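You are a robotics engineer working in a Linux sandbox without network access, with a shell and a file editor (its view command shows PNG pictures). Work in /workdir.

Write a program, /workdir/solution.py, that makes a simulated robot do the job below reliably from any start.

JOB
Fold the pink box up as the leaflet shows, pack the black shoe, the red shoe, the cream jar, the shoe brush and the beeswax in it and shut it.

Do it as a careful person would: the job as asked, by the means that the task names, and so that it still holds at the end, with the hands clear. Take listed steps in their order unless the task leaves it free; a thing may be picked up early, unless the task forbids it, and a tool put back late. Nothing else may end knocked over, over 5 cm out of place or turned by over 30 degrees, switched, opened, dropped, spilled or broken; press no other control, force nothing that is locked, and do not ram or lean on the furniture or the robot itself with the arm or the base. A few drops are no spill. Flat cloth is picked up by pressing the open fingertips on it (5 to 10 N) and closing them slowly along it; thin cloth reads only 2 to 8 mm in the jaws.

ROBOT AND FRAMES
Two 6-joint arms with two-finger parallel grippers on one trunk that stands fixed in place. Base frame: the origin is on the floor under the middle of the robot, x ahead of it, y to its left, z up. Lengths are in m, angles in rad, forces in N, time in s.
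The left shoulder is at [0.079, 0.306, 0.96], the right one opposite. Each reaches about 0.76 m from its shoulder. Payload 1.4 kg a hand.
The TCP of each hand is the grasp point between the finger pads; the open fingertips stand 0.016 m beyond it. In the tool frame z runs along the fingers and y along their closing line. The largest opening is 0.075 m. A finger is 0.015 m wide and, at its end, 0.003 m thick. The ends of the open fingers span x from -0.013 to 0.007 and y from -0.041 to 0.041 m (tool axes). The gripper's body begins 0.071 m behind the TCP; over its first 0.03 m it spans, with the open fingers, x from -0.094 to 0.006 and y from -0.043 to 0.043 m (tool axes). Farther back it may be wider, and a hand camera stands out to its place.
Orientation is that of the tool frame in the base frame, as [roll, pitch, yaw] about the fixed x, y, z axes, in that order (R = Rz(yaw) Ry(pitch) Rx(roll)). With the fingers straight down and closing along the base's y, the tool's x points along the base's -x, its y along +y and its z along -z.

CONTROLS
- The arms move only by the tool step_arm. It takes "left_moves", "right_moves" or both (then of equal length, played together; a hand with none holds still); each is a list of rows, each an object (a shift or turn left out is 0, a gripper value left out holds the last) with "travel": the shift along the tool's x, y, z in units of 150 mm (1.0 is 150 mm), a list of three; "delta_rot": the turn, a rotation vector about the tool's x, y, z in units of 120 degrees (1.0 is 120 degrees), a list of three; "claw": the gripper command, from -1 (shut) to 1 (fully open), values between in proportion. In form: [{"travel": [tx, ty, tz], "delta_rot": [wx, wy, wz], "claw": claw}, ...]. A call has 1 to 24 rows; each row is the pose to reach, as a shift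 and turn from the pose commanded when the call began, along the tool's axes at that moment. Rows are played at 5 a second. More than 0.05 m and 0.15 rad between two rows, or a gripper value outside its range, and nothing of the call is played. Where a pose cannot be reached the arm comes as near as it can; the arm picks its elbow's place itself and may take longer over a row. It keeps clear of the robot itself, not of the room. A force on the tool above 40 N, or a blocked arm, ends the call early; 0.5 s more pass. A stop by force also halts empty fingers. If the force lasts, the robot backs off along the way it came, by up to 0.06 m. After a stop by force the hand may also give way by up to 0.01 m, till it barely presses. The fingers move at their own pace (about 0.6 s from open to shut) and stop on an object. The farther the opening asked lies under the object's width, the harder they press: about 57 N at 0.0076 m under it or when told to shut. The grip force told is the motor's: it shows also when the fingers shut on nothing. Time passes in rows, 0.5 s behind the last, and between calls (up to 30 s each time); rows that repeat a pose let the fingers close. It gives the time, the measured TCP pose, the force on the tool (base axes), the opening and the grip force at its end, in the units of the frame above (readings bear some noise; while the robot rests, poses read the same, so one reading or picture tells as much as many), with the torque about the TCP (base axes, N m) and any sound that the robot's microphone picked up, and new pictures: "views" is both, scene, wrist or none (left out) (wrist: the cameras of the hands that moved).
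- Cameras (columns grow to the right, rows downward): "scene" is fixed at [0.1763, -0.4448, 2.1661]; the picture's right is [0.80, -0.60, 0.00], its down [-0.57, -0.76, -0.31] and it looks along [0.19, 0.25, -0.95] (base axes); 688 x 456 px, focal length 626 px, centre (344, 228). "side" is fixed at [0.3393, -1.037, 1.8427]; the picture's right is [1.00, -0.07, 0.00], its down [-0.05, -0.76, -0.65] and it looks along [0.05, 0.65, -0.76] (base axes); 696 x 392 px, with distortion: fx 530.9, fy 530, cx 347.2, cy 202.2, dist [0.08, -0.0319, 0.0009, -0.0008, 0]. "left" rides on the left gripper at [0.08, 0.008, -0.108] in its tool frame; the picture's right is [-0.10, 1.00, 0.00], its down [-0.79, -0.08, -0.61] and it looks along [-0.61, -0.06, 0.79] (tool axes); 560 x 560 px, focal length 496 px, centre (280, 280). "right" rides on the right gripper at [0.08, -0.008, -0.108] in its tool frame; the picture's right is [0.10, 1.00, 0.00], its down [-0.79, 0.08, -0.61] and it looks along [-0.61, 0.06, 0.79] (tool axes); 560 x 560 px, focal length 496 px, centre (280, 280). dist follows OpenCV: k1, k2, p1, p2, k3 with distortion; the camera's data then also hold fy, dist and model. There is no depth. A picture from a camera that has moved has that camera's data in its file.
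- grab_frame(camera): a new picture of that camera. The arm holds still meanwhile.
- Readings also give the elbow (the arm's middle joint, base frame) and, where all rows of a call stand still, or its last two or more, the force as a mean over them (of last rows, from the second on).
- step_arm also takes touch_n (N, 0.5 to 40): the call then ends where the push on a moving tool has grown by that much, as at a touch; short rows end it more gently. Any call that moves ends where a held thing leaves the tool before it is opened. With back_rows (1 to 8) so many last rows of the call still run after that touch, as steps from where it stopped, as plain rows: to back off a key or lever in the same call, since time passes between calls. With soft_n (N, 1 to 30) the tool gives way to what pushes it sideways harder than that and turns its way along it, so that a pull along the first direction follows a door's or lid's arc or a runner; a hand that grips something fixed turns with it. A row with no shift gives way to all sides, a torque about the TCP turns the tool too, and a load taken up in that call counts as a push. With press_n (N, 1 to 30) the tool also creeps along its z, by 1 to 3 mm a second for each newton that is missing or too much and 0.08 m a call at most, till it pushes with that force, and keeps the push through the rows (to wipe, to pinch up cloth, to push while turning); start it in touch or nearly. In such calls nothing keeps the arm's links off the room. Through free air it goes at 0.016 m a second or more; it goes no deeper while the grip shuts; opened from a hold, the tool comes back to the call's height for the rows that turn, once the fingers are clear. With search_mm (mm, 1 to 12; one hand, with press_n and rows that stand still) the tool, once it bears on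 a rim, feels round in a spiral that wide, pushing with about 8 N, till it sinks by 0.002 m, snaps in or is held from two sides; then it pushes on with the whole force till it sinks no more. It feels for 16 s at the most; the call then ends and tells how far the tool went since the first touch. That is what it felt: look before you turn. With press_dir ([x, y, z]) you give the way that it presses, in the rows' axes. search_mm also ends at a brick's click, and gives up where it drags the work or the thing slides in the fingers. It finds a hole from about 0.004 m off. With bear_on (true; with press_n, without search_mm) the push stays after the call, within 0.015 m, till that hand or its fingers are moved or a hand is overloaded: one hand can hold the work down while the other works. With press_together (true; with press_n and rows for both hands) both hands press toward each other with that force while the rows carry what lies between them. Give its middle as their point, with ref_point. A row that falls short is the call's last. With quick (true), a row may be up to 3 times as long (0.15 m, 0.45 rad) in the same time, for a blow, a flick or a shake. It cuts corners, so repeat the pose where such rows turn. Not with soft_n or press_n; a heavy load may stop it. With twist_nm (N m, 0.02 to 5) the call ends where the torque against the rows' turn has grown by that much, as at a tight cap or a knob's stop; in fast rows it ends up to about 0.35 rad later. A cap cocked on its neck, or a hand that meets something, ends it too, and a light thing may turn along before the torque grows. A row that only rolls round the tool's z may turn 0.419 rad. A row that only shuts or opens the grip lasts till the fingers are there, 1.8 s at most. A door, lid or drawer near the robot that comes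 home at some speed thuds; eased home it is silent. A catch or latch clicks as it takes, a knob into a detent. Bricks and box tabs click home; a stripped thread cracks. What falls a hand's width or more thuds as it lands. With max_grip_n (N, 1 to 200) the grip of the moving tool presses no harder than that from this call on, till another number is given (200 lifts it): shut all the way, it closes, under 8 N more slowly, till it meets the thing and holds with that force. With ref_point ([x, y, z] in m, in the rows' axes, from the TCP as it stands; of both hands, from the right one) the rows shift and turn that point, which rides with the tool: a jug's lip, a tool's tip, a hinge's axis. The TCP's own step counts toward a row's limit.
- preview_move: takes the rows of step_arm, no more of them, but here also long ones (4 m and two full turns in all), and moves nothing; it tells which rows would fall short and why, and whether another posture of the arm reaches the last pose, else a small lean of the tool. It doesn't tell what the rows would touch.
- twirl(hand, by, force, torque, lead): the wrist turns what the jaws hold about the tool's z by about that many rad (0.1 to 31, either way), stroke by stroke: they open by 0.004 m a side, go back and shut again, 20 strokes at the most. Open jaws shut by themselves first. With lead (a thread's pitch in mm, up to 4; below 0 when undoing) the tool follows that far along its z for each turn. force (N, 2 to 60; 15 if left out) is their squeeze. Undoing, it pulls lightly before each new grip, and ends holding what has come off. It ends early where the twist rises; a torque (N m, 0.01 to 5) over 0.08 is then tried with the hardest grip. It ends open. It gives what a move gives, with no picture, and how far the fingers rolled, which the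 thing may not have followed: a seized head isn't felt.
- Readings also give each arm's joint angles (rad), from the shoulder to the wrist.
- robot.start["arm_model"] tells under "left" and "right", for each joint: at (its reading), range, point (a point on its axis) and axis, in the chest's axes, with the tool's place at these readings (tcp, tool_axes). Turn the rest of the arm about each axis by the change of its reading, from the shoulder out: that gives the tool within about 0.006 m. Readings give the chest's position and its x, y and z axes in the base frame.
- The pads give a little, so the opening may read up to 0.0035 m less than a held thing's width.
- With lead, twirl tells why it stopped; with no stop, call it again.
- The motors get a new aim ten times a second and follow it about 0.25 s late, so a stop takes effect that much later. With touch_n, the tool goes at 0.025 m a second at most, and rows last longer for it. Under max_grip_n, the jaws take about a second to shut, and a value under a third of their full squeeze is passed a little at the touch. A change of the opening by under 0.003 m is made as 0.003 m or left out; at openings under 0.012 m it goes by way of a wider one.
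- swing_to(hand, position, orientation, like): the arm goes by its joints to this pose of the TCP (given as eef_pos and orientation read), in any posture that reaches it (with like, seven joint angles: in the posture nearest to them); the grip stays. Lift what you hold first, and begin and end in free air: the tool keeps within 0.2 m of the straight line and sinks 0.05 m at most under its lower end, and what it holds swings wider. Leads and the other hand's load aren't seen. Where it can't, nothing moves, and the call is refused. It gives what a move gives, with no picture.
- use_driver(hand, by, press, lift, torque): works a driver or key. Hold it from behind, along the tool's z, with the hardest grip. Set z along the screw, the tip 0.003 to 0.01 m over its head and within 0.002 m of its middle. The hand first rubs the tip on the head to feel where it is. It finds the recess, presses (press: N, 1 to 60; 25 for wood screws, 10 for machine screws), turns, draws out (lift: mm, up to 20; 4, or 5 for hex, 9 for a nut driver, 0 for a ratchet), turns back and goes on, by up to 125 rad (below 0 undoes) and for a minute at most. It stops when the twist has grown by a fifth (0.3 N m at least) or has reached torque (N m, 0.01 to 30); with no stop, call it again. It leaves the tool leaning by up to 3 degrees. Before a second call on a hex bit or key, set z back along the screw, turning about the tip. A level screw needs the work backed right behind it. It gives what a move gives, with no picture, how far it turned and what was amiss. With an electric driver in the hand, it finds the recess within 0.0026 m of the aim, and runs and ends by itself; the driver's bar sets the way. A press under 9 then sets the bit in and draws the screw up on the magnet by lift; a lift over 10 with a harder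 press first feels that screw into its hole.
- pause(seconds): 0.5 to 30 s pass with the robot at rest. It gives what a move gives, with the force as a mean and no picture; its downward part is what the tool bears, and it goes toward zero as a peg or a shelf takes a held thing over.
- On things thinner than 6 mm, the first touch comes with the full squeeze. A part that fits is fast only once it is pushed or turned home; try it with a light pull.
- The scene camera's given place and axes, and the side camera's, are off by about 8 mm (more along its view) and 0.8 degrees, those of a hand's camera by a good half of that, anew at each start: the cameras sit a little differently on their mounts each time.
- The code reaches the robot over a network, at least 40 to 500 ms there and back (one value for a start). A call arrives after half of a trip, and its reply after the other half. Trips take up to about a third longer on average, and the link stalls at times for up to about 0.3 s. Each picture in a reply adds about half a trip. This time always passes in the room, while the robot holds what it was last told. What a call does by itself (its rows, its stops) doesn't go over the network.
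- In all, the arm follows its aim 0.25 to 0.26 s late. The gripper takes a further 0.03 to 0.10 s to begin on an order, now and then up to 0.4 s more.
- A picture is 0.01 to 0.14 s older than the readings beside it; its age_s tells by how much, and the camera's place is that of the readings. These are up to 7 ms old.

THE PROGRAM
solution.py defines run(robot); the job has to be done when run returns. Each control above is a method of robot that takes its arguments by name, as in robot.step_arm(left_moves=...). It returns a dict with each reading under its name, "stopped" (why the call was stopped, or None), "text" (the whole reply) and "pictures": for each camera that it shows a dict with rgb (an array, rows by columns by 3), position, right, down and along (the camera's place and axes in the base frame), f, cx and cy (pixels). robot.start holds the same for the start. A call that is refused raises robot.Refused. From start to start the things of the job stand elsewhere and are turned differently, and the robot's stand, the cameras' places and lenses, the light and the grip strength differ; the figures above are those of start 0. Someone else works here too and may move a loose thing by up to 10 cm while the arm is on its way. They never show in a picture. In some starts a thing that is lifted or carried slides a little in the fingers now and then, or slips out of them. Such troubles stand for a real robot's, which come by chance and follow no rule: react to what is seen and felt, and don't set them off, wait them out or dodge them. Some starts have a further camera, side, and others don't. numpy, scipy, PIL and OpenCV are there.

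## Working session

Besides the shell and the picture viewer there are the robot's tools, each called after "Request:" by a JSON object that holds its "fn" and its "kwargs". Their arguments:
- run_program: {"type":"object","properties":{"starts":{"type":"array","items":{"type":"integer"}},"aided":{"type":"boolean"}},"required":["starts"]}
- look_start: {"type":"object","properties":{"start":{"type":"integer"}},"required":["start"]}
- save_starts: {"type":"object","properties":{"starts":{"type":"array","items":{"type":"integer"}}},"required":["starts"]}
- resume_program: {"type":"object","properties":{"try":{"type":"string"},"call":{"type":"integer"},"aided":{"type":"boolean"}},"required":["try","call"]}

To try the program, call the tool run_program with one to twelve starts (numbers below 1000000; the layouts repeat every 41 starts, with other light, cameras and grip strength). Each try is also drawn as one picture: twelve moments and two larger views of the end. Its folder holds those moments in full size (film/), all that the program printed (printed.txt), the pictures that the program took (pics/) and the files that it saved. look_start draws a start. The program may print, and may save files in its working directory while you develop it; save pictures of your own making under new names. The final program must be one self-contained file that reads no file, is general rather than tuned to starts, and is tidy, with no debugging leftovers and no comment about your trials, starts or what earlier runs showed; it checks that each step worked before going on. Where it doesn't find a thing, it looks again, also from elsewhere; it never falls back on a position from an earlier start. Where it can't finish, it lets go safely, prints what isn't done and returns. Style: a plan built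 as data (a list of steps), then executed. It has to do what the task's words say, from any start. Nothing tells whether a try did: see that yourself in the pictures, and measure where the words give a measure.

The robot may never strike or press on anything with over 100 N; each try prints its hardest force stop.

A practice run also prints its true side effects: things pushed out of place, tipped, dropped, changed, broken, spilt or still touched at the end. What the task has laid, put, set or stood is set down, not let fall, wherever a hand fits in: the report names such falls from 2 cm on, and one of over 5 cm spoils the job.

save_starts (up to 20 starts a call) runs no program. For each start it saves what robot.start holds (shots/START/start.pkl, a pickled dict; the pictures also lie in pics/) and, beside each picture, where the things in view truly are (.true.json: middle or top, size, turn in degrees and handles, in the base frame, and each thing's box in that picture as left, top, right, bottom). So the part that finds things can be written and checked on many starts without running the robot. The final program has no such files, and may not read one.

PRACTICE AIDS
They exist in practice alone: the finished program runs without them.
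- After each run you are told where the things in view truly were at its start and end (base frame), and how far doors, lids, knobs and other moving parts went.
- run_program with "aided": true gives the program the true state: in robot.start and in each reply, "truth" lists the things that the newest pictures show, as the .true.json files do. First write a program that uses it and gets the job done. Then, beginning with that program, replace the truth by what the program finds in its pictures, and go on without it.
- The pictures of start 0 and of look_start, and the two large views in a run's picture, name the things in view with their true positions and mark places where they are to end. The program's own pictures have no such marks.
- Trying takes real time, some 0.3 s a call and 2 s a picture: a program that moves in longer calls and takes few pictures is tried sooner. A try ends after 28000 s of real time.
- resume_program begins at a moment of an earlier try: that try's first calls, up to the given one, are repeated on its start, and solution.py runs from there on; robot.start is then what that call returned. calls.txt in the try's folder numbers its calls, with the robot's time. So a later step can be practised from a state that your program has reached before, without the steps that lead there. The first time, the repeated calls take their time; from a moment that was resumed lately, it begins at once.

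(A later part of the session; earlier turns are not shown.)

```bash
cd /workdir && cat src/j_shut.py; cat dev.py; cat v/alldry.txt | tail -45
```

```text
# ---------------------------------------------------------------- shutting the lid

class Sweep(Way):
    """The fingers' slanted edges raise the lid and hook over its rim; then their tips press it down."""

    WALL, LID, TORQUE, GAP = 41.1, 128.1, 240.0, 50.0
    RAMP, HOOK = np.array([-24.0, 0, -8]), np.array([-45.0, 0, -31])

    def __init__(self, angles, phase):
        self.frame, self.rest, self.phase = crease_frame(angles, "back wall"), angles["back wall"] + angles["lid"], phase
        self.reach = 54.0

    def at(self, spot, x, z, lean, force):
        return Pose(self.frame @ shift(x, 0, z) @ ry(lean) @ rz(180) @ DOWN @ shift(*-spot), self.GAP,
                    self.frame[:3, :3] @ (force[0], 0, force[1]), spot)

    def behind(self, angle):
        """The lid and the back wall rise as one."""
        radius, spot = self.WALL + self.LID + 1, self.RAMP + (self.HOOK - self.RAMP) * np.clip((angle - 72) / 24, 0, 1)
        need = self.TORQUE / radius * np.clip((angle - self.rest) / 25, 0, 1)
        return self.at(spot, radius * cos(angle), radius * sin(angle), np.clip(95 - angle, 0, 45), (-need * sin(angle), need * cos(angle)))

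    def hooked(self, slope):
        """Pushing down the lid keeps the box from sliding."""
        need, along = self.TORQUE / self.LID, np.interp(slope, (50, 75), (2, 5))
        force = along * cos(slope) - need * sin(slope), -along * sin(slope) - need * cos(slope)
        return self.at(self.HOOK, -(self.LID + 1) * cos(slope), self.WALL + (self.LID + 1) * sin(slope), np.interp(slope, (38, 56), (-12, 0)), force)

    def on_lid(self, slope, lean=45, back=-0.3, down=4.5):
        off = CARD / 2 + FINGER_END * abs(sin(lean - slope))
        x, z = off * sin(slope) - self.reach * cos(slope), self.WALL + self.reach * sin(slope) + off * cos(slope)
        return self.at(np.array([0, 0, TIP]), x, z, lean, (back, -down))

    def feel_lid(self, lean=45):
        """The lid's slope, and how far along it the fingertips stand. They sink in a little as they press."""
        x, _, z = apply(inverse(self.frame) @ self.arm.tool(), (0, 0, TIP)) - (0, 0, self.WALL)
        off = CARD / 2 + FINGER_END * abs(sin(lean - bearing(-x, z))) - 0.19 * length(self.arm.push())
        return bearing(-x, z) - bearing(np.hypot(x, z), off), np.hypot(x, z)

    def outline(self):
        start = self.behind(self.rest - 10)
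        return [[Pose(shift(z=60) @ start.tool, self.GAP), start, self.behind(70), self.behind(98), self.hooked(78)],
                [self.hooked(56), self.hooked(36), self.on_lid(31, -12), self.on_lid(28, 15), self.on_lid(0, 0, 0, 13)],
                [self.on_lid(26), self.on_lid(8, 45, -4.5, 12)]][self.phase]


class Shoehorn(Finger):
    """The back of a finger folds the lid's flap in by its edge, and guides that down behind the front wall."""

    STAGES = ((23, 2, 65, 0.5), (23, -5, 58, 2.6), (23, -11, 53, 3.5), (22, -16, 50, 3.9))      # the lid's slope, x, z, push
    DESCENT = ((18, -16, 43, 3.9), (14, -15, 38, 3.7), (10, -14, 38, 3.2))

    def tip(self, x, z, push=0.0):
        return self.at(x + 2.7, z, 20, 60.0, (-push, 0), inner=True)

    def holds_flap(self):
        """Whether the finger is behind the front wall with the flap against it."""
        return -22 < self.place()[0] < -7.5 and self.push()[0] < -1.8

    def outline(self):
        return [self.tip(32, 95), self.tip(22, 66), self.tip(*self.STAGES[-1][1:]), self.tip(*self.DESCENT[1][1:])]


def shut_ways(angles, _):
    walls, frame = surface(angles, family("back wall") + FRONT), crease_frame(angles, "front wall")
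    horns = [Shoehorn(frame, sense, pitch) for sense in (1, -1) for pitch in (-30, -20, -10, 0, 10, 20)]
    helps = (Ways(front_pinches(-100, -70, 70, 100), surface({**angles, "back wall": 90, "lid": 12}, FRONT)), None,
             Ways(horns, surface({**angles, "back wall": 90, "lid": 77}, FRONT + ["lid", "lid flap"])))
    return [(Ways([Sweep(angles, phase)], walls), help) for phase, help in enumerate(helps)]


def lower_lid(cell, sweep, pinch):
    """Bring the lid up and over till its flap hangs just above the front wall."""
    arm, (top, start) = sweep.arm, sweep.outline()[:2]
    arm.move(top, top, top.toward(start, 0.5))
    arm.settle(1.5)
    arm.move(start, step=12)
    arm.move(*[sweep.behind(angle) for angle in np.linspace(sweep.rest - 6, 98, 18)], sweep.hooked(80), step=10)
    show("hooked", sweep)
    expect(arm.push()[2] < -1.8, "the fingers did not hook over the lid's rim")
    cell.world.set_angle("back wall", 90, 1)
    cell.world.set_angle("lid", 12, 3)
    let_go(pinch)
    park(cell, pinch.arm.hand)
    arm.move(*[sweep.hooked(slope) for slope in (74, 68, 62, 56, 52, 48, 44, 40, 36)], step=6)
    show(36, sweep)
    arm.move(*[sweep.on_lid(*stage) for stage in ((33, -12), (31, -12), (29, 0), (28, 15), (27, 30), (26, 45))], step=6)
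    show(26, sweep)
    cell.world.set_angle("lid", 64, 3)


def lead_lid(cell, sweep, horn, slope, x, z, push, within=2.0):
    """Bring the lid to a slope, with the force that this turns out to take, and the other hand to a place."""
    for _ in range(5):
        down = sweep.press + 0.7 * push
        cell.move({sweep.arm: [sweep.on_lid(slope, 45, -0.3 - max(0.75 * push, 0.38 * down - 1), down)],
                   horn.arm: [horn.tip(x, z, push)]}, step=4, turn=3)
        off = sweep.feel_lid()[0] - slope
        show(("A", slope, "%.1f %.1f" % (off, down)), sweep); show("   B", horn)  #D
        sweep.press = np.clip(sweep.press + np.clip(0.45 * off, -3, 3), 1.5, 18)
        if abs(off) < within:
            return True
    return False


def steer_flap_in(cell, sweep, horn):
    """One hand presses the lid down while the other holds its flap in. Tells whether that has gone inside."""
    sweep.reach, sweep.press = sweep.feel_lid()[1], 3.5
    lead_lid(cell, sweep, horn, 23, 22, 66, 0, within=1.5)
    horn.arm.settle()
    for stage in horn.STAGES:
        lead_lid(cell, sweep, horn, *stage)
    for more in (1, 2):
        if horn.place()[0] > -10:
            lead_lid(cell, sweep, horn, *np.add(horn.STAGES[-1], (0, 0, 0, more)))
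    inside = all(horn.holds_flap() and lead_lid(cell, sweep, horn, *stage, within=3.5) for stage in horn.DESCENT[:-1])
    if inside:      # the lid goes on down only as far as the finger lets it
        lead_lid(cell, sweep, horn, *horn.DESCENT[-1])
    x, z = horn.place()
    horn.arm.move(horn.tip(x - 2.7, z, 1.5), horn.tip(x + 2, max(z, 52)), horn.tip(32, 75), step=5)
    show(("out", inside), sweep)
    return inside


def press_home(sweep):
    """Press the lid right down and ease off. Tells whether it stays down."""
    arm = sweep.arm
    arm.move(sweep.on_lid(4, 20, 0, 12), sweep.on_lid(0, 0, 0, 13), sweep.on_lid(0, 0, 0, 13), step=4)
    show("home", sweep)
    arm.cell.call("pause", seconds=5)
    arm.move(sweep.on_lid(0, 0, 0, 0.1), sweep.on_lid(16, 0, 0, 0.1), step=3)
    arm.cell.call("pause", seconds=3)
    show("eased", sweep)
    return arm.push()[2] > -1.5


def tuck_flap(cell, sweep, horn):
    """The lid would spring open if it were let go, so it stays under the fingers till its flap is in and holds it."""
    for _ in range(4):
        with contextlib.suppress(Stuck, cell.robot.Refused):
            travel(horn.arm, horn.outline()[0])
            cell.world.set_angle("lid", 90 - sweep.feel_lid()[0], 3)
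            with contextlib.suppress(Stuck):
                check_box(cell, [horn.arm.hand], sweep, horn)
            print("  lid felt", sweep.feel_lid(), believed(cell.world), truebox())  #D
            if steer_flap_in(cell, sweep, horn):
                park(cell, horn.arm.hand)
                if press_home(sweep):
                    break
        sweep.arm.astray = horn.arm.astray = 0.0
        sweep.arm.move(sweep.on_lid(25, 45, -1.5, 3), step=4)
        if sweep.feel_lid()[0] < 18:
            break
    sweep.arm.move(Pose(shift(z=50) @ sweep.arm.goal.tool), step=8)


def shut_lid(cell, _, sweep, pinch, *later):
    world, before, horn = cell.world, cell.world.box(), later[-1]
    take_places(cell, sweep, pinch)
    horn.follow(before, world.box())
    try:
        lower_lid(cell, sweep, pinch)
        tuck_flap(cell, sweep, horn)
        for crease, angle in (("back wall", 88), ("lid", 93), ("lid flap", 86)):
            world.set_angle(crease, angle, 1.5)
        park(cell)
        view = cell.look("scene")
        find_box(world, view)
        print("  lid covers %.2f" % world.card_share(view, "lid"))  #D
        expect(world.card_share(view, "lid") > 0.95, "the lid has come open again")
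    except (Stuck, cell.robot.Refused):
        world.set_angle("back wall", 50, 12)
        world.set_angle("lid", 0.6 * world.angle("lid"), 20)
        raise


import pickle, base64, sys, time
np.set_printoptions(precision=1, suppress=True, linewidth=200)
SHORT = {'pink box '+k: v for k, v in {'left side':'SL','right side':'SR','left front ear':'FL','right front ear':'FR','left back ear':'BL','right back ear':'BR','front wall':'FW','wall top':'WT','inner wall':'IW','back wall':'BW','lid':'LID','left lid wing':'WL','right lid wing':'WR','lid flap':'FLAP'}.items()}
class DEV: truth = {}; seen = []; calls = 0; cell = None; resume = None; stage = 0; until = 99; log = None; views = True; t0 = time.process_time()
_print = print
def print(*a, **k):
    """Everything goes to log.txt; only the outline is printed."""
    if DEV.log is None: DEV.log = open('log.txt', 'w')
    _print(*a, file=DEV.log, flush=True)
    if not str(a[0]).startswith(('  ', ' ', '==', 'CHECK')): _print(*a)
def _take(r):
    if r.get('truth'): DEV.seen = [t['name'] for t in r['truth']]
    for t in r.get('truth') or []: DEV.truth[t['name']] = t
_call = Cell.call
def _devcall(s, name, **a):
    DEV.calls += 1; DEV.cell = s
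    try: r = _call(s, name, **a)
    except s.robot.Refused as e: print('  REFUSED', DEV.calls, name, str(e)[:200]); raise
    _take(r)
    for l in r['text'].split('\n'):
        if name != 'preview_move' and not l.startswith(('left_', 'right_', 'time', 'chest', 'taken', 'stops so far', 'left joints allow', 'right joints allow')) and l.strip(): print('  !!', DEV.calls, l[:200])
    return r
Cell.call = _devcall
_look = Cell.look
def _devlook(s, camera):
    v = _look(s, camera); w = s.world
    if DEV.views: pickle.dump(dict(camera=camera, focal=v.focal, centre=v.centre, mount=v.mount, joints=getattr(v, 'joints', None), gap=getattr(v, 'gap', None), state=w.state, cov=w.covariance.astype(np.float64), truth=dict(DEV.truth), seen=DEV.seen, call=DEV.calls, things=dict(s.things), packed=dict(s.packed), png=cv2.imencode('.png', v.raw)[1]), open('view_%04d.pkl' % DEV.calls, 'wb'))
    return v
Cell.look = _devlook
_vinit = View.__init__
def _devview(s, camera, picture, arm=None): _vinit(s, camera, picture, arm); s.raw = picture['rgb']
View.__init__ = _devview
_see_box = World.see_box
def _devsee(s, view, *a):
    r = _see_box(s, view, *a); print('    see', DEV.calls, view.camera, '%.2f' % r); return r
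World.see_box = _devsee
def now(name):
    k = 'pink box '+name.replace(' wing', ' lid wing'); return DEV.truth[k]['now'] if k in DEV.seen else np.nan
def hinges(): return ' '.join('%s%.0f' % (v, DEV.truth[k]['now']) for k, v in SHORT.items() if k in DEV.seen and abs(DEV.truth[k]['now']) > 1.5)
def believed(w): return ' '.join('%s%.0f' % (v, w.angle(k[9:].replace('lid wing', 'wing'))) for k, v in SHORT.items() if abs(w.angle(k[9:].replace('lid wing', 'wing'))) > 1.5)
def truebox():
    b = DEV.truth.get('pink box'); return '%.0f %.0f z%.0f yaw%.0f t%s' % (*np.array(b['centre'])*1000, b['yaw'], b['tilt']) if b else ''
def thing_errors(cell):
    poses = {**cell.things, **{n: cell.world.box() @ p for n, p in cell.packed.items()}}
    return ' '.join('%s%s' % (n[:3], np.round(p[:2, 3] - np.array(DEV.truth[n]['centre'][:2]) * 1000).astype(int)) for n, p in poses.items() if n in DEV.seen)
def checkpoint(cell, name):
    d = dict(world=cell.world.__dict__, arms={h: {k: (v.__dict__ if k == 'goal' else v) for k, v in a.__dict__.items() if k not in ('cell', 'sent')} for h, a in cell.arms.items()}, calls=DEV.calls, time=cell.readings['time'], stage=DEV.stage, truth=DEV.truth, extra={k: v for k, v in cell.__dict__.items() if k not in ('robot', 'readings', 'world', 'arms')})
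    pickle.dump(d, open('ck_%s.pkl' % name, 'wb')); print('CHECKPOINT', name, 'call', DEV.calls, 't%.0f' % cell.readings['time'], 'cpu%.0f' % (time.process_time() - DEV.t0))
def begin(robot):
    _take(robot.start); cell = Cell(robot); DEV.cell = cell
    if DEV.resume:
        d = min((pickle.loads(base64.b64decode(r)) for r in DEV.resume), key=lambda d: abs(d.get('time', 0) - robot.start['time']) * ('time' in d) + sum(1000 * abs(np.array(t['centre']) - d['truth'][t['name']]['centre']).sum() for t in robot.start.get('truth') or [] if 'centre' in t and t['name'] in d['truth'])); cell.world.__dict__.update(d['world']); DEV.calls = d['calls']; DEV.stage = d.get('stage', 0); DEV.truth = {**d['truth'], **DEV.truth}; cell.__dict__.update(d['extra'])
        for h, a in d['arms'].items():
            g = Pose(None); g.__dict__.update(a['goal']); cell.arms[h].__dict__.update(a, goal=g)
    return cell
def skip(cell, index, title):
    if index < DEV.stage or index > DEV.until: return True
    DEV.stage = index; print('== STAGE', index, title)
_easiest = easiest_first
def _deveasiest(cell, steps):
    checkpoint(cell, '%04d' % DEV.calls); return _easiest(cell, steps)
PLAN = [(t, _deveasiest if a is _easiest else a, s) for t, a, s in PLAN]
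def note(step, score, ways):
    def par(way): return type(way).__name__ + ' ' + way.arm.hand[0] + str({k: round(float(v)) for k, v in way.__dict__.items() if k in ('sense', 'pitch', 'along', 'ahead', 'skew')}).replace("'", '').replace(': ', '') + ('%s c%.0f' % (way.kind, way.cost) if hasattr(way, 'kind') else '')
    print('== DO', step.name, 'score %.0f' % score, 'at', DEV.cell.world.state[:3], *map(par, ways))
def show(tag, f):
    if hasattr(f, 'place'): print(' ', DEV.calls, tag, 'tip', f.place(), 'P', f.arm.push() @ f.frame[:3,:3], 'g%.1f/%.0f' % (f.arm.gap(), f.arm.reading('grasp_force')), hinges())
    else: print(' ', DEV.calls, tag, 'miss', (f.arm.tool()-f.arm.goal.tool)[:3,3], 'P', f.arm.push(), 'g%.1f/%.0f' % (f.arm.gap(), f.arm.reading('grasp_force')), hinges())
1 The box is folded, packed and shut. | calls 425 cpu 23 legs 7 aside 1 setbacks 0 long 0 scores 20 18 14 14 22 18 20 16 13 22 13 13 19 22 13 15 18 13 18
0 The box is folded, packed and shut. | calls 447 cpu 30 legs 9 aside 4 setbacks 0 long 0 scores 21 15 14 14 22 20 19 16 17 22 13 13 17 18 20 12 13 18 9 16
2 The box is folded, packed and shut. | calls 465 cpu 26 legs 9 aside 3 setbacks 0 long 0 scores 20 17 14 14 22 22 19 17 14 22 13 13 19 22 19 13 13 15 18
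3 The box is folded, packed and shut. | calls 501 cpu 34 legs 12 aside 11 setbacks 0 long 0 scores 22 22 14 14 22 22 20 17 17 22 13 13 17 20 19 13 12 12 15 15 16
4 The box is folded, packed and shut. | calls 466 cpu 23 legs 10 aside 3 setbacks 0 long 0 scores 17 17 14 14 22 22 22 17 14 22 13 13 17 20 20 13 15 15 17
5 The box is folded, packed and shut. | calls 506 cpu 31 legs 11 aside 12 setbacks 0 long 0 scores 17 16 14 14 22 22 19 17 14 22 13 13 20 22 18 13 12 12 20 8 18
6 The box is folded, packed and shut. | calls 465 cpu 34 legs 9 aside 10 setbacks 0 long 0 scores 20 14 12 14 22 22 20 17 17 22 13 13 16 18 18 14 12 13 12 13 18
7 The box is folded, packed and shut. | calls 447 cpu 27 legs 8 aside 3 setbacks 0 long 0 scores 20 17 14 14 22 22 19 17 14 22 13 13 19 19 12 17 16 15 13 18
8 The box is folded, packed and shut. | calls 462 cpu 27 legs 9 aside 3 setbacks 0 long 0 scores 21 17 14 14 22 19 19 16 13 22 13 13 19 22 18 14 13 11 18
9 The box is folded, packed and shut. | calls 524 cpu 33 legs 12 aside 8 setbacks 1 long 0 scores 18 21 14 14 22 22 22 20 16 22 13 13 17 20 19 13 12 17 15 17
10 The box is folded, packed and shut. | calls 481 cpu 27 legs 10 aside 10 setbacks 0 long 0 scores 18 16 14 14 22 22 19 17 14 22 13 13 19 22 13 12 15 12 17 13 17
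12 The box is folded, packed and shut. | calls 458 cpu 22 legs 9 aside 2 setbacks 0 long 0 scores 17 21 14 14 22 22 22 17 14 22 13 13 19 22 15 16 10 9 18
11 The box is folded, packed and shut. | calls 474 cpu 29 legs 11 aside 5 setbacks 0 long 0 scores 21 15 14 14 22 20 19 16 18 22 13 13 19 22 19 12 18 15 11 16
14 The box is folded, packed and shut. | calls 425 cpu 23 legs 8 aside 0 setbacks 0 long 0 scores 17 21 14 14 22 22 22 17 14 22 13 13 19 22 15 13 13 11 18
13 The box is folded, packed and shut. | calls 475 cpu 30 legs 9 aside 12 setbacks 0 long 0 scores 22 22 14 14 22 22 17 22 14 22 13 13 16 18 17 15 12 19 12 12 18
15 The box is folded, packed and shut. | calls 453 cpu 27 legs 8 aside 7 setbacks 0 long 0 scores 22 20 14 14 22 19 22 17 14 22 13 13 19 17 15 15 13 12 15 17
16 The box is folded, packed and shut. | calls 450 cpu 30 legs 10 aside 2 setbacks 0 long 0 scores 17 17 14 14 22 22 19 17 14 22 13 13 19 22 19 17 13 10 18
17 The box is folded, packed and shut. | calls 458 cpu 21 legs 9 aside 2 setbacks 0 long 0 scores 17 21 14 14 22 22 17 20 17 22 13 13 19 18 19 18 15 13 18
18 The box is folded, packed and shut. | calls 456 cpu 18 legs 9 aside 2 setbacks 0 long 0 scores 13 16 14 14 22 22 22 17 14 22 13 13 19 22 19 17 13 15 18
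19 The box is folded, packed and shut. | calls 441 cpu 22 legs 8 aside 5 setbacks 0 long 0 scores 20 17 14 14 22 19 19 16 13 22 13 13 19 20 19 13 12 17 18 18
20 The box is folded, packed and shut. | calls 450 cpu 24 legs 10 aside 2 setbacks 0 long 0 scores 20 17 14 14 22 22 19 17 14 22 13 13 19 19 17 19 15 13 18
21 The box is folded, packed and shut. | calls 454 cpu 18 legs 8 aside 6 setbacks 0 long 0 scores 18 21 14 14 22 22 19 16 13 22 14 13 16 22 17 18 15 12 15 16
22 The box is folded, packed and shut. | calls 435 cpu 19 legs 9 aside 1 setbacks 0 long 0 scores 22 17 14 14 18 20 20 16 13 22 13 13 20 18 22 18 16 13 18
23 The box is folded, packed and shut. | calls 453 cpu 32 legs 8 aside 11 setbacks 0 long 0 scores 20 14 11 14 22 22 20 17 17 22 13 13 16 20 19 13 12 13 12 18 18
24 The box is folded, packed and shut. | calls 442 cpu 27 legs 8 aside 2 setbacks 0 long 0 scores 20 16 14 14 22 22 17 16 13 22 13 13 19 20 19 15 13 13 18
26 The box is folded, packed and shut. | calls 406 cpu 24 legs 6 aside 0 setbacks 0 long 0 scores 20 17 14 14 22 19 19 16 13 22 13 13 19 22 19 15 13 13 18
25 The box is folded, packed and shut. | calls 450 cpu 33 legs 9 aside 6 setbacks 0 long 0 scores 20 14 11 14 22 22 20 17 17 22 13 13 16 20 18 15 13 12 13 18
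27 The box is folded, packed and shut. | calls 449 cpu 28 legs 8 aside 9 setbacks 0 long 0 scores 20 16 14 14 22 19 19 16 13 22 13 13 19 22 18 13 12 12 20 15 18
28 The box is folded, packed and shut. | calls 444 cpu 32 legs 7 aside 3 setbacks 0 long 0 scores 18 16 14 14 22 19 22 16 13 22 13 13 16 18 19 15 13 13 18
29 The box is folded, packed and shut. | calls 438 cpu 46 legs 9 aside 1 setbacks 0 long 0 scores 20 14 11 14 22 22 20 17 17 22 13 13 16 17 19 18 13 13 18
30 The box is folded, packed and shut. | calls 462 cpu 48 legs 10 aside 2 setbacks 0 long 0 scores 17 17 14 14 22 22 19 17 14 22 13 13 19 22 19 13 18 11 18
31 The box is folded, packed and shut. | calls 474 cpu 61 legs 10 aside 3 setbacks 0 long 0 scores 17 21 14 14 22 22 22 20 16 22 13 13 19 22 19 15 15 11 18
32 The box is folded, packed and shut. | calls 448 cpu 97 legs 9 aside 2 setbacks 0 long 0 scores 17 20 14 14 22 22 19 16 18 22 13 13 19 19 19 13 12 5 18
33 The box is folded, packed and shut. | calls 422 cpu 66 legs 7 aside 1 setbacks 0 long 0 scores 20 19 14 14 22 19 22 16 13 22 13 13 16 20 15 13 13 7 18
34 The box is folded, packed and shut. | calls 438 cpu 45 legs 7 aside 2 setbacks 0 long 0 scores 19 20 14 11 22 22 22 17 14 22 13 13 19 22 19 15 13 11 18
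35 The box is folded, packed and shut. | calls 436 cpu 42 legs 7 aside 2 setbacks 0 long 0 scores 17 21 14 14 22 22 19 16 18 22 13 13 19 19 19 15 13 12 18
36 The box is folded, packed and shut. | calls 463 cpu 51 legs 9 aside 3 setbacks 0 long 0 scores 20 19 14 14 22 22 20 16 16 22 13 13 19 22 17 17 13 15 18
38 The box is folded, packed and shut. | calls 467 cpu 32 legs 8 aside 7 setbacks 0 long 0 scores 21 15 14 14 22 20 19 16 17 22 13 13 19 18 19 13 12 17 12 17
37 Not done: pack the things; shut the lid | calls 403 cpu 69 legs 7 aside 6 setbacks 8 long 0 scores 20 18 14 14 22 19 19 16 13 22 13 13 19 22 17 16 12 5
39 The box is folded, packed and shut. | calls 451 cpu 37 legs 9 aside 5 setbacks 0 long 0 scores 18 16 14 14 22 22 19 17 14 22 13 13 19 22 17 14 12 16 13 17
40 The box is folded, packed and shut. | calls 461 cpu 39 legs 11 aside 2 setbacks 0 long 0 scores 21 17 14 14 22 20 17 19 16 22 13 13 16 20 13 15 12 11 17
```

```bash
cd /workdir && python3 sd.py 106 107 | cut -c1-200; cat sd.py
```

```text
106:104 SL r{s1, p0} | -0,27 g2.3 71 | -20,12 g2.0 150 | sq 3.2 2.9 2.5 | end None bel 90
106:104 SR r{s-1, p0} | -1,29 g2.0 72 | -20,12 g2.0 151 | sq 3.2 2.9 2.7 | end None bel 91
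106:109 SL r{s1, p0} | -6,29 g2.2 67 | -18,14 g2.0 151 | sq 3.2 2.8 2.8 | end 87 bel 90
106:109 SR r{s-1, p0} | 2,19 g8.2 54 | -19,12 g2.0 151 | sq 2.0 3.6 2.8 2.6 | end None bel 84
106:116 SL r{s1, p0} | -2,27 g2.4 71 | -21,11 g2.0 150 | sq 3.4 2.8 2.6 | end None bel 90
106:116 SR r{s-1, p-10} | 4,19 g8.5 49 | -20,19 g2.2 148 | sq 1.9 3.4 3.4 3.4 | end None bel 84
106:120 SL r{s1, p0} | 1,22 g2.3 73 | -22,17 g2.3 147 | sq 3.4 3.0 3.0 | end 86 bel 91
106:120 SR r{s-1, p0} | 0,25 g2.7 73 | -17,13 g2.1 152 | sq 2.1 3.4 3.0 2.9 | end None bel 87
106:83 SL r{s1, p0} | -2,28 g2.1 72 | -20,12 g2.1 151 | sq 3.6 3.0 2.7 | end None bel 89
106:83 SR r{s-1, p-10} | 0,25 g2.5 73 | -20,14 g2.3 148 | sq 3.2 3.0 3.0 | end None bel 86
106:85 SL l{s1, p0} | -3,26 g2.0 72 | -18,12 g2.0 151 | sq 3.3 3.0 2.6 | end None bel 84
106:85 SR l{s-1, p0} | 1,24 g4.0 44 | - | sq 3.6 3.3 4.0 | end None bel 20 the right side slipped 
106:85 SR r{s-1, p0} | -0,21 g2.3 74 | -20,7 g2.0 150 | sq 3.3 2.6 | end None bel 89
106:91 SR l{s-1, p-20} | 2,24 g2.0 74 | -21,9 g2.0 150 | sq 3.2 3.0 2.5 | end None bel 87
106:97 SR r{s1, p0} | 2,21 g7.2 48 | - | sq 4.0 4.0 3.6 | end 18 bel 17 the right side slipped 
106:97 SL r{s1, p0} | -6,28 g2.2 70 | -18,14 g2.2 151 | sq 3.2 2.9 2.9 | end None bel 91
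106:97 SR r{s-1, p0} | 4,19 g8.3 47 | -20,12 g2.2 151 | sq 2.2 3.6 3.2 2.9 | end None bel 90
107:125 SL l{s1, p0} | -4,30 g1.9 71 | -19,12 g1.9 151 | sq 3.4 2.9 2.7 | end None bel 87
107:125 SR l{s-1, p0} | -2,25 g2.2 72 | -19,11 g1.9 151 | sq 3.4 2.9 2.7 | end None bel 90
107:127 SL r{s1, p0} | -5,25 g2.5 70 | -18,19 g1.9 149 | sq 3.2 3.0 3.0 | end 87 bel 81
107:127 SR r{s-1, p0} | 0,22 g2.2 73 | -19,16 g2.2 149 | sq 3.6 3.2 3.2 | end None bel 89
107:128 SL r{s1, p0} | 2,24 g4.1 45 | -17,23 g2.2 142 | sq 3.0 4.1 3.7 | end 84 bel 88
107:128 SR r{s-1, p0} | -4,24 g2.2 72 | -18,16 g2.2 148 | sq 3.3 3.0 3.0 | end None bel 82
107:129 SL r{s1, p0} | -4,27 g1.9 72 | -19,12 g2.2 151 | sq 3.5 2.9 2.6 | end 87 bel 90
107:129 SR r{s-1, p0} | -1,26 g2.6 72 | -20,18 g2.2 148 | sq 3.5 3.5 3.2 | end None bel 90
107:130 SL r{s1, p0} | -6,28 g2.0 69 | -18,25 g2.2 144 | sq 3.2 3.0 2.8 | end 85 bel 89
107:130 SR r{s-1, p0} | -3,21 g2.4 73 | -18,9 g2.0 151 | sq 3.6 3.2 2.8 | end None bel 89
107:131 SL r{s-1, p0} | -2,25 g2.4 72 | -18,11 g2.0 151 | sq 3.4 3.1 2.7 | end None bel 88
107:131 SR r{s1, p0} | -6,29 g2.0 68 | -19,12 g2.0 151 | sq 3.1 3.1 3.1 | end 88 bel 92
107:132 SR l{s-1, p0} | 2,25 g3.6 49 | -18,25 g2.3 139 | sq 4.2 3.4 3.1 3.1 2.9 2.6 | end None bel 86
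107:132 SL l{s1, p0} | -0,26 g2.1 72 | -23,19 g2.1 148 | sq 3.1 3.1 3.1 | end None bel 84
107:133 SL r{s1, p0} | -2,23 g1.9 73 | -22,18 g1.9 148 | sq 3.0 3.0 3.0 | end None bel 91
107:133 SR r{s-1, p0} | -1,27 g1.9 72 | -21,20 g2.2 147 | sq 3.0 3.0 3.0 | end None bel 86
107:135 SL r{s1, p0} | -6,27 g2.4 69 | -19,12 g2.0 151 | sq 3.1 2.7 2.7 | end 87 bel 90
107:135 SR r{s-1, p0} | -3,28 g2.4 69 | - | sq | end None bel 77 an arm cannot follow it
107:136 SR l{s-1, p0} | -3,29 g2.2 72 | -19,12 g2.0 151 | sq 3.9 3.2 2.7 | end None bel 90
107:136 SL l{s1, p0} | -3,28 g2.2 71 | -17,12 g2.0 151 | sq 3.2 2.9 2.7 | end None bel 86
107:144 SL r{s1, p0} | -2,29 g3.2 62 | - | sq 0.0 | end None bel 28 the left side is not be
107:144 SL r{s1, p0} | -0,28 g3.5 53 | - | sq 0.0 | end None bel 26 the left side is not be
107:144 SL r{s1, p0} | -4,30 g2.9 63 | - | sq 0.0 | end None bel 31 the left side is not be
107:144 SL r{s1, p0} | 6,19 g8.3 38 | -18,15 g1.9 151 | sq 2.6 2.9 2.9 2.6 | end None bel 91
107:144 SR r{s-1, p0} | -2,23 g2.2 73 | -19,11 g2.2 150 | sq 2.9 2.6 | end None bel 88
107:160 SR r{s-1, p0} | -0,21 g2.3 73 | -20,8 g2.0 150 | sq 3.5 2.6 | end None bel 90
107:160 SL r{s1, p0} | -2,25 g4.3 53 | - | sq 0.0 | end None bel 6 the left side is not be
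107:160 SL r{s1, p0} | 4,20 g2.0 74 | -18,9 g2.0 150 | sq 3.2 2.6 | end None bel 89
import re,sys,glob
# bends of the sides
for d in sorted(sum([glob.glob(f'runs/{r}_start*') for r in sys.argv[1:]],[])):
    L=open(d+'/log.txt').read().split('\n')
    for i,l in enumerate(L):
        if l.startswith('== DO') and 'Clamp' in l:
            k='SL' if 'left side' in l else 'SR'
            j=next((j for j in range(i,len(L)) if L[j].startswith('  survey')),len(L)-1); seg=L[i:j+1]
            def g(tag):
                m=next((re.search(r'tip \[(.*?)\].*?g([\d.]+)/(\d+)(?:.* '+k+r'(-?\d+))?',x) for x in seg if ' '+tag+' tip' in x),None)
                return '%s g%s %s'%(','.join('%.0f'%float(v) for v in m[1].split()),m[2],m[4]) if m else '-'
            b,t=(re.search(k+r'(-?\d+)',x) for x in seg[-1].split('|')[:2])
            print(d[5:].replace('_start',':'),k,l.split('Clamp ')[1].replace('along0, ','').replace('sense','s').replace('pitch','p'),'|',g('clamped'),'|',g('over'),'| sq',*[x.split()[1][:3] for x in seg if 'squeezed' in x],'| end',t and t[1],'bel',b and b[1],*[x[9:32] for x in seg if x.startswith('Setb')])
```

```bash
cd /workdir && python3 rl.py 107 | cut -c1-220; cat sb.sh tk.sh
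```

```text
107_start125 true 87 85 89 90 bel 92 88 91 90 l{sense-1, pitch0} | 30: 109,106,92,20 60: 109,106,92,39 90: 93,97,90,79 ok 2
107_start127 true 87 86 90 89 bel 91 89 89 91 r{sense1, pitch0} | 30: 107,107,92,20 60: 108,107,92,41 90: 93,96,90,76 ok 1
107_start128 true 84 87 90 90 bel 88 91 90 89 r{sense1, pitch0} | 30: 104,112,92,16 60: 104,113,92,32 90: 99,106,91,20 FAIL 6
107_start129 true 88 86 89 89 bel 92 92 90 90 l{sense-1, pitch0} | 30: 99,99,91,28 60: 99,99,91,49 90: 89,91,87,81 ok 1
107_start130 true 86 86 89 89 bel 91 90 90 90 r{sense1, pitch0} | 30: 106,108,92,20 60: 106,109,92,44 90: 97,94,89,82 ok 2
107_start131 true 88 85 90 89 bel 92 88 90 90 l{sense-1, pitch10} | 30: 108,104,92,23 60: 108,103,92,45 90: 90,94,87,80 ok 2
107_start132 true 85 82 89 89 bel 89 88 92 90 l{sense-1, pitch0} | 30: 125,136,95,14 60: 146,149,103,16 90: 138,137,101,8 FAIL 6
107_start133 true 88 86 89 89 bel 92 89 90 92 r{sense1, pitch20} | 30: 110,107,92,17 60: 110,107,92,37 90: 92,97,90,74 ok 3
107_start135 true 87 73 89 89 bel 87 77 90 95 r{sense1, pitch0} | 30: 116,95,92,18 60: 115,100,92,33 90: 104,108,91,57 FAIL 6
107_start136 true 85 86 87 90 bel 89 88 92 90 l{sense-1, pitch0} | 30: 103,106,91,21 60: 103,108,91,41 90: 97,96,90,77 ok 1
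107_start144 true 87 88 89 87 bel 86 92 91 89 r{sense1, pitch0} | 30: 103,103,91,19 60: 103,103,91,41 90: 93,92,90,77 ok 4
#!/bin/bash
# ./sb.sh RUN START PATTERN [before] [after] : lines round the first setback that matches
grep -v "    see\|CHECKPOINT" runs/$(printf %03d $1)_start$2/log.txt | grep -m1 -B${4:-6} -A${5:-0} "$3" | sed -E 's/\b(S[LR]|[FB][LR]|FW)(8[3-9]|9[012]) ?//g; s/\b(WT|IW)[0-9]+ ?//g; s/ +/ /g; s/np.float64//g' | cut -c1-${W:-170}
#!/bin/bash
# tk.sh RUN START: the first tuck attempt, compact
awk '/lid felt/{n++} n==1' runs/$1_start$2/log.txt | grep "('A'\|   B \|('out'\|home\|eased\|lid covers\|Setback" | sed -E 's/ (FL|FR|BL|BR|FW|WT|IW|SL|SR)-?[0-9]+//g; s/ g[0-9.]+\/[0-9]+//' | awk '/\(.A.,/{a=$0; next} /   B /{sub(/ BW.*/,"",a); sub(/miss.*P/,"P",a); $1=""; print a, $0; next} {print}' | cut -c1-170 | head -${3:-30}
```

```bash
cd /workdir && ./tk.sh 107 127 40; grep -n "STAGE 8" runs/107_start127/log.txt; awk '/STAGE 8/{f=1} f' runs/107_start127/log.txt | grep -v "CHECKPOINT" | head -30 | cut -c1-220
```

```text
  769 ('A', 23, '-4.2 3.5') P [-1.8 -2.4  1. ]  B tip [52.7 58.4] P [-0. -0. -0.4] BW90 LID75 WR87 FLAP67
  770 ('A', 23, '-2.1 1.6') P [-0.8 -1.6  0.7]  B tip [52.7 58.5] P [-0.1 -0. -0.4] BW91 LID72 WR87 FLAP67
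  771 ('A', 23, '-2.1 1.5') P [-0.6 -1.6  0.7]  B tip [52.7 58.4] P [-0. -0. -0.4] BW91 LID72 WR87 FLAP67
  772 ('A', 23, '-2.1 1.5') P [-0.6 -1.6  0.7]  B tip [52.7 58.4] P [-0. 0. -0.4] BW91 LID72 WR87 FLAP67
  773 ('A', 23, '-2.1 1.5') P [-0.7 -1.6  0.7]  B tip [52.7 58.3] P [-0. -0.1 -0.4] BW91 LID72 WR87 FLAP67
  778 ('A', 23, '-2.4 1.9') P [-0.5 -1.4  0.7]  B tip [-0.4 66.7] P [0.3 0.2 0.1] BW91 LID72 FLAP67
  779 ('A', 23, '-2.4 1.9') P [-0.6 -1.4  0.7]  B tip [-0.5 66.6] P [0.4 0.2 0.1] BW91 LID72 FLAP67
  780 ('A', 23, '-2.3 1.9') P [-0.5 -1.4  0.6]  B tip [-0.6 66.7] P [0.4 0.2 0.1] BW91 LID72 FLAP67
  781 ('A', 23, '-2.3 1.9') P [-0.5 -1.4  0.6]  B tip [-0.6 66.7] P [0.4 0.2 0.1] BW91 LID72 FLAP67
  782 ('A', 23, '-2.3 1.9') P [-0.5 -1.4  0.6]  B tip [-0.6 66.7] P [0.4 0.2 0.1] BW91 LID72 FLAP67
  783 ('A', 23, '-4.5 3.3') P [-0.4 -0.9  0.8]  B tip [-8. 62.2] P [-1.7 0.2 -0.6] BW90 LID74 FLAP70
  784 ('A', 23, '-4.5 3.3') P [-0.4 -0.9  0.8]  B tip [-8. 62.1] P [-1.7 0.2 -0.5] BW90 LID74 FLAP70
  785 ('A', 23, '-4.5 3.3') P [-0.4 -0.9  0.8]  B tip [-8. 62.1] P [-1.7 0.2 -0.5] BW90 LID74 FLAP70
  786 ('A', 23, '-4.6 3.3') P [-0.5 -1.   0.9]  B tip [-8.1 62.1] P [-1.7 0.2 -0.5] BW90 LID74 FLAP70
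  787 ('A', 23, '-4.6 3.3') P [-0.5 -1.   0.9]  B tip [-8.1 62. ] P [-1.7 0.2 -0.5] BW90 LID74 FLAP70
  788 ('A', 23, '-5.1 3.9') P [-0.3 -0.6  0.5]  B tip [-11.8 58.1] P [-3.1 -0.2 -1.2] BW89 LID76 FLAP79
  789 ('A', 23, '-5.1 3.9') P [-0.3 -0.5  0.5]  B tip [-11.7 58. ] P [-3.1 -0.2 -1.2] BW89 LID76 FLAP79
  790 ('A', 23, '-5.1 3.9') P [-0.3 -0.5  0.5]  B tip [-11.7 58. ] P [-3.1 -0.2 -1.2] BW89 LID76 FLAP79
  791 ('A', 23, '-5.2 3.9') P [-0.3 -0.6  0.6]  B tip [-11.7 58. ] P [-3.1 -0.2 -1.2] BW89 LID76 FLAP79
  792 ('A', 23, '-5.2 3.9') P [-0.3 -0.6  0.6]  B tip [-11.8 58. ] P [-3.1 -0.2 -1.2] BW89 LID76 FLAP79
  793 ('A', 22, '-4.3 4.2') P [ 0.2  0.3 -0.5]  B tip [-12.6 57.8] P [-4.5 -0.7 -2.4] BW89 LID76 FLAP79
  794 ('A', 22, '-4.3 4.2') P [ 0.2  0.3 -0.5]  B tip [-12.6 57.9] P [-4.5 -0.7 -2.5] BW89 LID76 FLAP79
  795 ('A', 22, '-4.3 4.2') P [ 0.2  0.3 -0.5]  B tip [-12.6 57.9] P [-4.5 -0.7 -2.5] BW89 LID76 FLAP79
  796 ('A', 22, '-4.3 4.2') P [ 0.2  0.3 -0.5]  B tip [-12.6 58. ] P [-4.5 -0.7 -2.5] BW89 LID76 FLAP79
  797 ('A', 22, '-4.3 4.2') P [ 0.2  0.3 -0.5]  B tip [-12.6 58. ] P [-4.5 -0.7 -2.5] BW89 LID76 FLAP79
  798 ('A', 18, '0.5 4.2') P [ 1.8  2.3 -3.8]  B tip [-12.7 57.3] P [-5.5 -1.4 -4.3] BW89 LID76 FLAP79
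  799 ('A', 14, '5.0 4.3') P [ 3.2  4.  -6.9]  B tip [-12. 57.3] P [-5.7 -1.9 -5.8] BW89 LID76 FLAP80
  800 ('A', 14, '4.6 6.6') P [ 2.8  3.5 -8.5]  B tip [-11.8 57.1] P [-5.7 -1.8 -5.7] BW90 LID76 FLAP80
  801 ('A', 14, '4.6 8.6') P [  2.3   3.2 -10.1]  B tip [-11.5 57. ] P [-5.7 -1.8 -5.7] BW90 LID75 FLAP80
  802 ('A', 14, '5.5 10.7') P [  2.7   3.6 -12.6]  B tip [-11.4 56.9] P [-5.7 -1.8 -5.7] BW90 LID75 FLAP80
  803 ('A', 14, '5.9 13.2') P [  3.    4.2 -14.8]  B tip [-11.3 57.1] P [-5.8 -1.9 -5.8] BW90 LID75 FLAP80
  804 ('out', False) miss [-1.5  3.1 -5.3] P [-0.9 -0.5 -6.9] BW91 LID84 WR87 FLAP48
377:== STAGE 8 shut the lid
== STAGE 8 shut the lid
== station [400. -75. 150.] 0.76
== leg [417.5 -54.6 157.6] [400. -75. 150.] 3 of 3 left
    see 732 left 0.90
  check ['left'] True [1.7 0.2]
  734 hold miss [1.2 0.5 1.3] P [-0.1 -0.  -0.3] g8.5/60 SL90 SR90 FL90 BL89 BR87 FW90 WT76 IW105 BW30
    see 742 scene 0.85
  survey [403.  -73.8 150. ] SL92 SR92 FL86 FR86 BL94 BR89 FW90 WT80 IW100 BW25 LID6 WL90 WR92 FLAP67 | 399 -77 z741 yaw150 t0 WL88 WR87 FLAP68 missing [] bla[5 5] cre[4 6] bee[7 6] red[5 2] sho[3 2]
== DO lid score 15 at [403.  -73.8 150. ] Sweep r{} Pinch l{} Sweep r{} Sweep r{} Shoehorn l{sense-1, along0, pitch-10}
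    see 749 left 0.90
  check ['left', 'right'] True [1.6 0.1]
  752 hold miss [ 1.1 -1.  -0.3] P [-0.3 -0.   0.5] g8.5/60 SR90 FR90 BR87 FW90 WT75 IW105 WR87 FLAP68
    see 754 right 0.67
  check ['right', 'left'] True [2.4 0.4]
  759 hooked miss [ 4.   5.8 -2.9] P [-0.1 -0.1 -3.8] g49.5/0 SR90 FR90 FW90 WT75 IW105 BW91 LID15 WR87 FLAP67
  763 36 miss [-6.8 -7.5 -3.6] P [ 0.5  1.6 -0.9] g49.6/0 BR90 FW90 WT75 IW104 BW91 LID56 WL88 WR87 FLAP67
  764 26 miss [-3.8 -3.  -8.2] P [-1.6 -1.4  0. ] g49.6/0 BL90 BR90 FW90 WT75 IW104 BW91 LID75 WR87 FLAP67
    see 768 left 0.80
  check ['left'] True [1.7 0.4]
  lid felt (np.float64(18.48240923405946), np.float64(47.143959769549454)) SL91 SR92 FL86 FR86 BL94 BR89 FW90 WT80 IW100 BW90 LID75 WL90 WR93 FLAP68 398 -80 z741 yaw150 t0
  769 ('A', 23, '-4.2 3.5') miss [-1.8  2.3 -3.9] P [-1.8 -2.4  1. ] g49.6/0 BL90 BR90 FW90 WT75 IW104 BW90 LID75 WR87 FLAP67
  769    B tip [52.7 58.4] P [-0.  -0.  -0.4] g60.0/0 BL90 BR90 FW90 WT75 IW104 BW90 LID75 WR87 FLAP67
  770 ('A', 23, '-2.1 1.6') miss [-1.5  1.2 -2.4] P [-0.8 -1.6  0.7] g49.5/0 BL90 BR90 FW90 WT75 IW104 BW91 LID72 WR87 FLAP67
  770    B tip [52.7 58.5] P [-0.1 -0.  -0.4] g60.0/0 BL90 BR90 FW90 WT75 IW104 BW91 LID72 WR87 FLAP67
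  771 ('A', 23, '-2.1 1.5') miss [-1.5  1.5 -2.2] P [-0.6 -1.6  0.7] g49.5/0 BL90 BR90 FW90 WT75 IW104 BW91 LID72 WR87 FLAP67
  771    B tip [52.7 58.4] P [-0.  -0.  -0.4] g60.0/0 BL90 BR90 FW90 WT75 IW104 BW91 LID72 WR87 FLAP67
  772 ('A', 23, '-2.1 1.5') miss [-1.5  1.5 -2.2] P [-0.6 -1.6  0.7] g49.5/0 BL90 BR90 FW90 WT75 IW104 BW91 LID72 WR87 FLAP67
  772    B tip [52.7 58.4] P [-0.   0.  -0.4] g60.0/0 BL90 BR90 FW90 WT75 IW104 BW91 LID72 WR87 FLAP67
  773 ('A', 23, '-2.1 1.5') miss [-1.5  1.6 -2.2] P [-0.7 -1.6  0.7] g49.5/0 BL90 BR90 FW90 WT75 IW104 BW91 LID72 WR87 FLAP67
  773    B tip [52.7 58.3] P [-0.  -0.1 -0.4] g60.0/0 BL90 BR90 FW90 WT75 IW104 BW91 LID72 WR87 FLAP67
```

```bash
cd /workdir && grep -n "IW" runs/107_start144/log.txt | sed -E 's/ (FL|FR|BL|BR|SL|SR)-?[0-9]+//g' | awk '{ if (match($0,/IW-?[0-9]+[^|]*$/)) { s=substr($0,RSTART,5); if (s!=p) print; p=s } }' | cut -c1-200 | head -40
```

```text
277:  535 45 tip [61.8 61.2] P [-4.2  0.2 -0.8] g54.7/0 FW38 WT11 IW9
278:  539 95 tip [-3.7 79.1] P [-2.1 -0.2  0.2] g54.7/0 FW90 WT7 IW6
279:  540 ('tip', 30) tip [-16.5  75.4] P [-5.6  0.1 -3.4] g54.4/0 FW91 WT19 IW12
280:  541 ('tip', 45) tip [-22.3  70.8] P [-5.   0.1 -5.2] g54.7/0 FW91 WT30 IW13
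283:  544 ('tip', 90) tip [-29.9  44.5] P [ 1.  -0.2 -6.5] g55.0/1 FW90 WT77 IW12
284:  545 ('down', 36) tip [-27.   32.8] P [ 0.8 -0.4 -7.2] g42.2/0 FW87 WT98 IW14
285:  546 ('down', 31) tip [-25.7  28. ] P [ 0.8 -0.5 -9.3] g42.2/0 FW87 WT98 IW24
286:  547 ('down', 25) tip [-26.  23.] P [ 0.8 -0.5 -9.5] g42.6/0 FW88 WT98 IW32
287:  548 ('down', 19) tip [-30.8  13. ] P [ 2.6 -0.5 -6.5] g42.6/2 FW88 WT97 IW37
290:  555 pinched tip [-0.6  5. ] P [ -0.1  -0.5 -22. ] g8.3/60 FW90 WT69 IW111
291:  559 ('pushed', 15, 9.0) tip [-2.5  0.9] P [  0.   -0.2 -20.8] g13.1/9 FW89 WT70 IW104
292:  562 pinched tip [-0.9  1. ] P [  0.   -0.4 -20.7] g8.6/38 FW90 WT69 IW111
293:  566 ('pushed', 13, 9.6) tip [-2.8  1. ] P [  0.2  -0.4 -20.6] g13.8/10 FW89 WT71 IW103
294:  569 pinched tip [-0.5  0.9] P [ -0.   -0.5 -20.8] g8.6/38 FW90 WT70 IW110
295:  573 ('pushed', 16, 11.2) tip [-1.1  0.7] P [  0.1  -0.3 -20.6] g10.6/11 FW90 WT70 IW108
296:  576 pinched tip [-0.4  1. ] P [ -0.1  -0.4 -20.8] g8.6/45 FW90 WT70 IW110
298:  580 ('pushed', 14, 24.9) tip [-0.6 10.8] P [ -0.7  -0.3 -24.1] g9.0/25 FW90 WT80 IW101
299:  583 rel tip [ 1.6 68.2] P [-0.1  0.1  0.5] g28.2/0 FW89 WT79 IW100
307:  597 hold miss [ 1.3 -0.2  0.8] P [-0.2  0.1 -0.2] g8.6/60 FW90 WT80 IW101
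329:  633 hold miss [-0.1  0.7 -0.2] P [-0.1 -0.1  0.2] g8.6/60 FW90 WT78 IW103 BW41
349:  666 hold miss [ 1.  -2.4  2.3] P [ 0.4  0.  -0.7] g8.6/60 FW90 WT76 IW104 BW38
383:  727 hold miss [ 1.7 -0.3  0.7] P [-0.2  0.3  0.2] g8.6/60 FW90 WT75 IW105 WR87
386:  731 clamped miss [-1.5  1.  -1.5] P [-1.2 -1.2  1.1] g1.9/60 FW90 WT75 IW106 WL87 FLAP2
400:  761 down miss [-0.9  1.1  1.6] P [-0.2 -0.1 -0.3] g39.0/17 FW90 WT75 IW104 BW30
430:  819 hold miss [-0.6 -1.7  1.2] P [-0.2  0.1 -0.3] g8.6/60 FW90 WT74 IW106 BW31 WR87
440:  847 down miss [-1.1 -0.8  0.6] P [ 0.2 -0.1 -0.4] g25.6/18 FW90 WT74 IW104 BW32 WL87
474:  914 hold miss [1.1 1.4 1.1] P [-0.2 -0.1 -0.3] g8.6/60 FW90 WT74 IW106 BW32 WR87
488:  932 hold miss [-0.9 -1.1 -1.2] P [ 0.1 -0.1  0.3] g8.6/60 FW90 WT74 IW107 WR87 FLAP68
493:  946 36 miss [-1.8 -5.  -1.4] P [-0.1  0.4 -1.8] g49.9/0 FW52 WT55 IW66 BW91 LID55 WL87 WR87 FLAP68
498:  lid felt (np.float64(23.855449328954816), np.float64(45.26114910063576)) FW90 WT80 IW100 BW90 LID66 WL96 WR93 FLAP70 343 -25 z741 yaw-179 t0
499:  953 ('A', 23, '0.8 3.5') miss [-1.5 -0.9 -0.9] P [ 0.1  1.2 -3.4] g49.9/0 FW52 WT55 IW66 BW91 LID66 FLAP68
539:  973 ('out', True) miss [-1.6  1.1 -3.4] P [-0.2  1.2 -6. ] g49.9/0 FW41 WT52 IW62 BW86 LID89 WR87 FLAP80
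```

```bash
cd /workdir && sed -n '484,500p' runs/107_start144/log.txt | cut -c1-220; grep -n "heard" runs/107_start144/log.txt | cut -c1-150; sed -n '934,948p' runs/107_start144/calls.txt | cut -c1-250; ls runs/107_start144/film
```

```text
CHECKPOINT 0922 call 922 t1959 cpu82
== DO lid score 16 at [340. -30. 180.] Sweep r{} Pinch l{} Sweep r{} Sweep r{} Shoehorn l{sense-1, along0, pitch0}
    see 928 left 1.03
  check ['left', 'right'] True [2.3 0.5]
  932 hold miss [-0.9 -1.1 -1.2] P [ 0.1 -0.1  0.3] g8.6/60 SL90 FL90 BL89 FW90 WT74 IW107 WR87 FLAP68
    see 934 right 0.19
    see 936 left 1.00
  check ['right', 'left'] True [1.2 0.2]
  942 hooked miss [-0.3  0.  -1.5] P [-0.2  0.9 -4.5] g49.9/0 SL90 FL90 FW90 WT74 IW107 BW91 LID11 WL87 FLAP68
  946 36 miss [-1.8 -5.  -1.4] P [-0.1  0.4 -1.8] g49.9/0 BR90 FW52 WT55 IW66 BW91 LID55 WL87 WR87 FLAP68
  947 26 miss [-1.5 -6.9 -5.5] P [-0.3  1.2 -3.5] g49.9/0 SR88 BL90 BR90 IW66 BW91 LID66 WL87 WR87 FLAP68
    see 951 left 0.35
    see 952 scene 0.40
  check ['left'] False [0. 0.]
  lid felt (np.float64(23.855449328954816), np.float64(45.26114910063576)) SL90 SR92 FL86 FR86 BL94 BR93 FW90 WT80 IW100 BW90 LID66 WL96 WR93 FLAP70 343 -25 z741 yaw-179 t0
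  953 ('A', 23, '0.8 3.5') miss [-1.5 -0.9 -0.9] P [ 0.1  1.2 -3.4] g49.9/0 FR87 BL90 BR90 FW52 WT55 IW66 BW91 LID66 FLAP68
  953    B tip [52.3 55.4] P [0.3 0.  0.4] g59.8/0 FR87 BL90 BR90 FW52 WT55 IW66 BW91 LID66 FLAP68
297:  !! 580 heard: click, click
934 1985.5 s grab_frame
935 1987.4 s pause
936 1987.9 s grab_frame
937 1990.1 s step_arm
938 1991.3 s step_arm
939 1992.5 s step_arm
940 1994.2 s step_arm
941 2000.2 s step_arm
942 2002.7 s step_arm
943 2005.8 s step_arm
944 2008.0 s swing_to
945 2009.7 s step_arm
946 2014.5 s step_arm
947 2018.4 s step_arm
948 2020.6 s swing_to
00_0s.png
01_126s.png
02_274s.png
03_539s.png
04_744s.png
05_1060s.png
06_1240s.png
07_1497s.png
08_1678s.png
09_1930s.png
10_2025s.png
11_2089s.png
```

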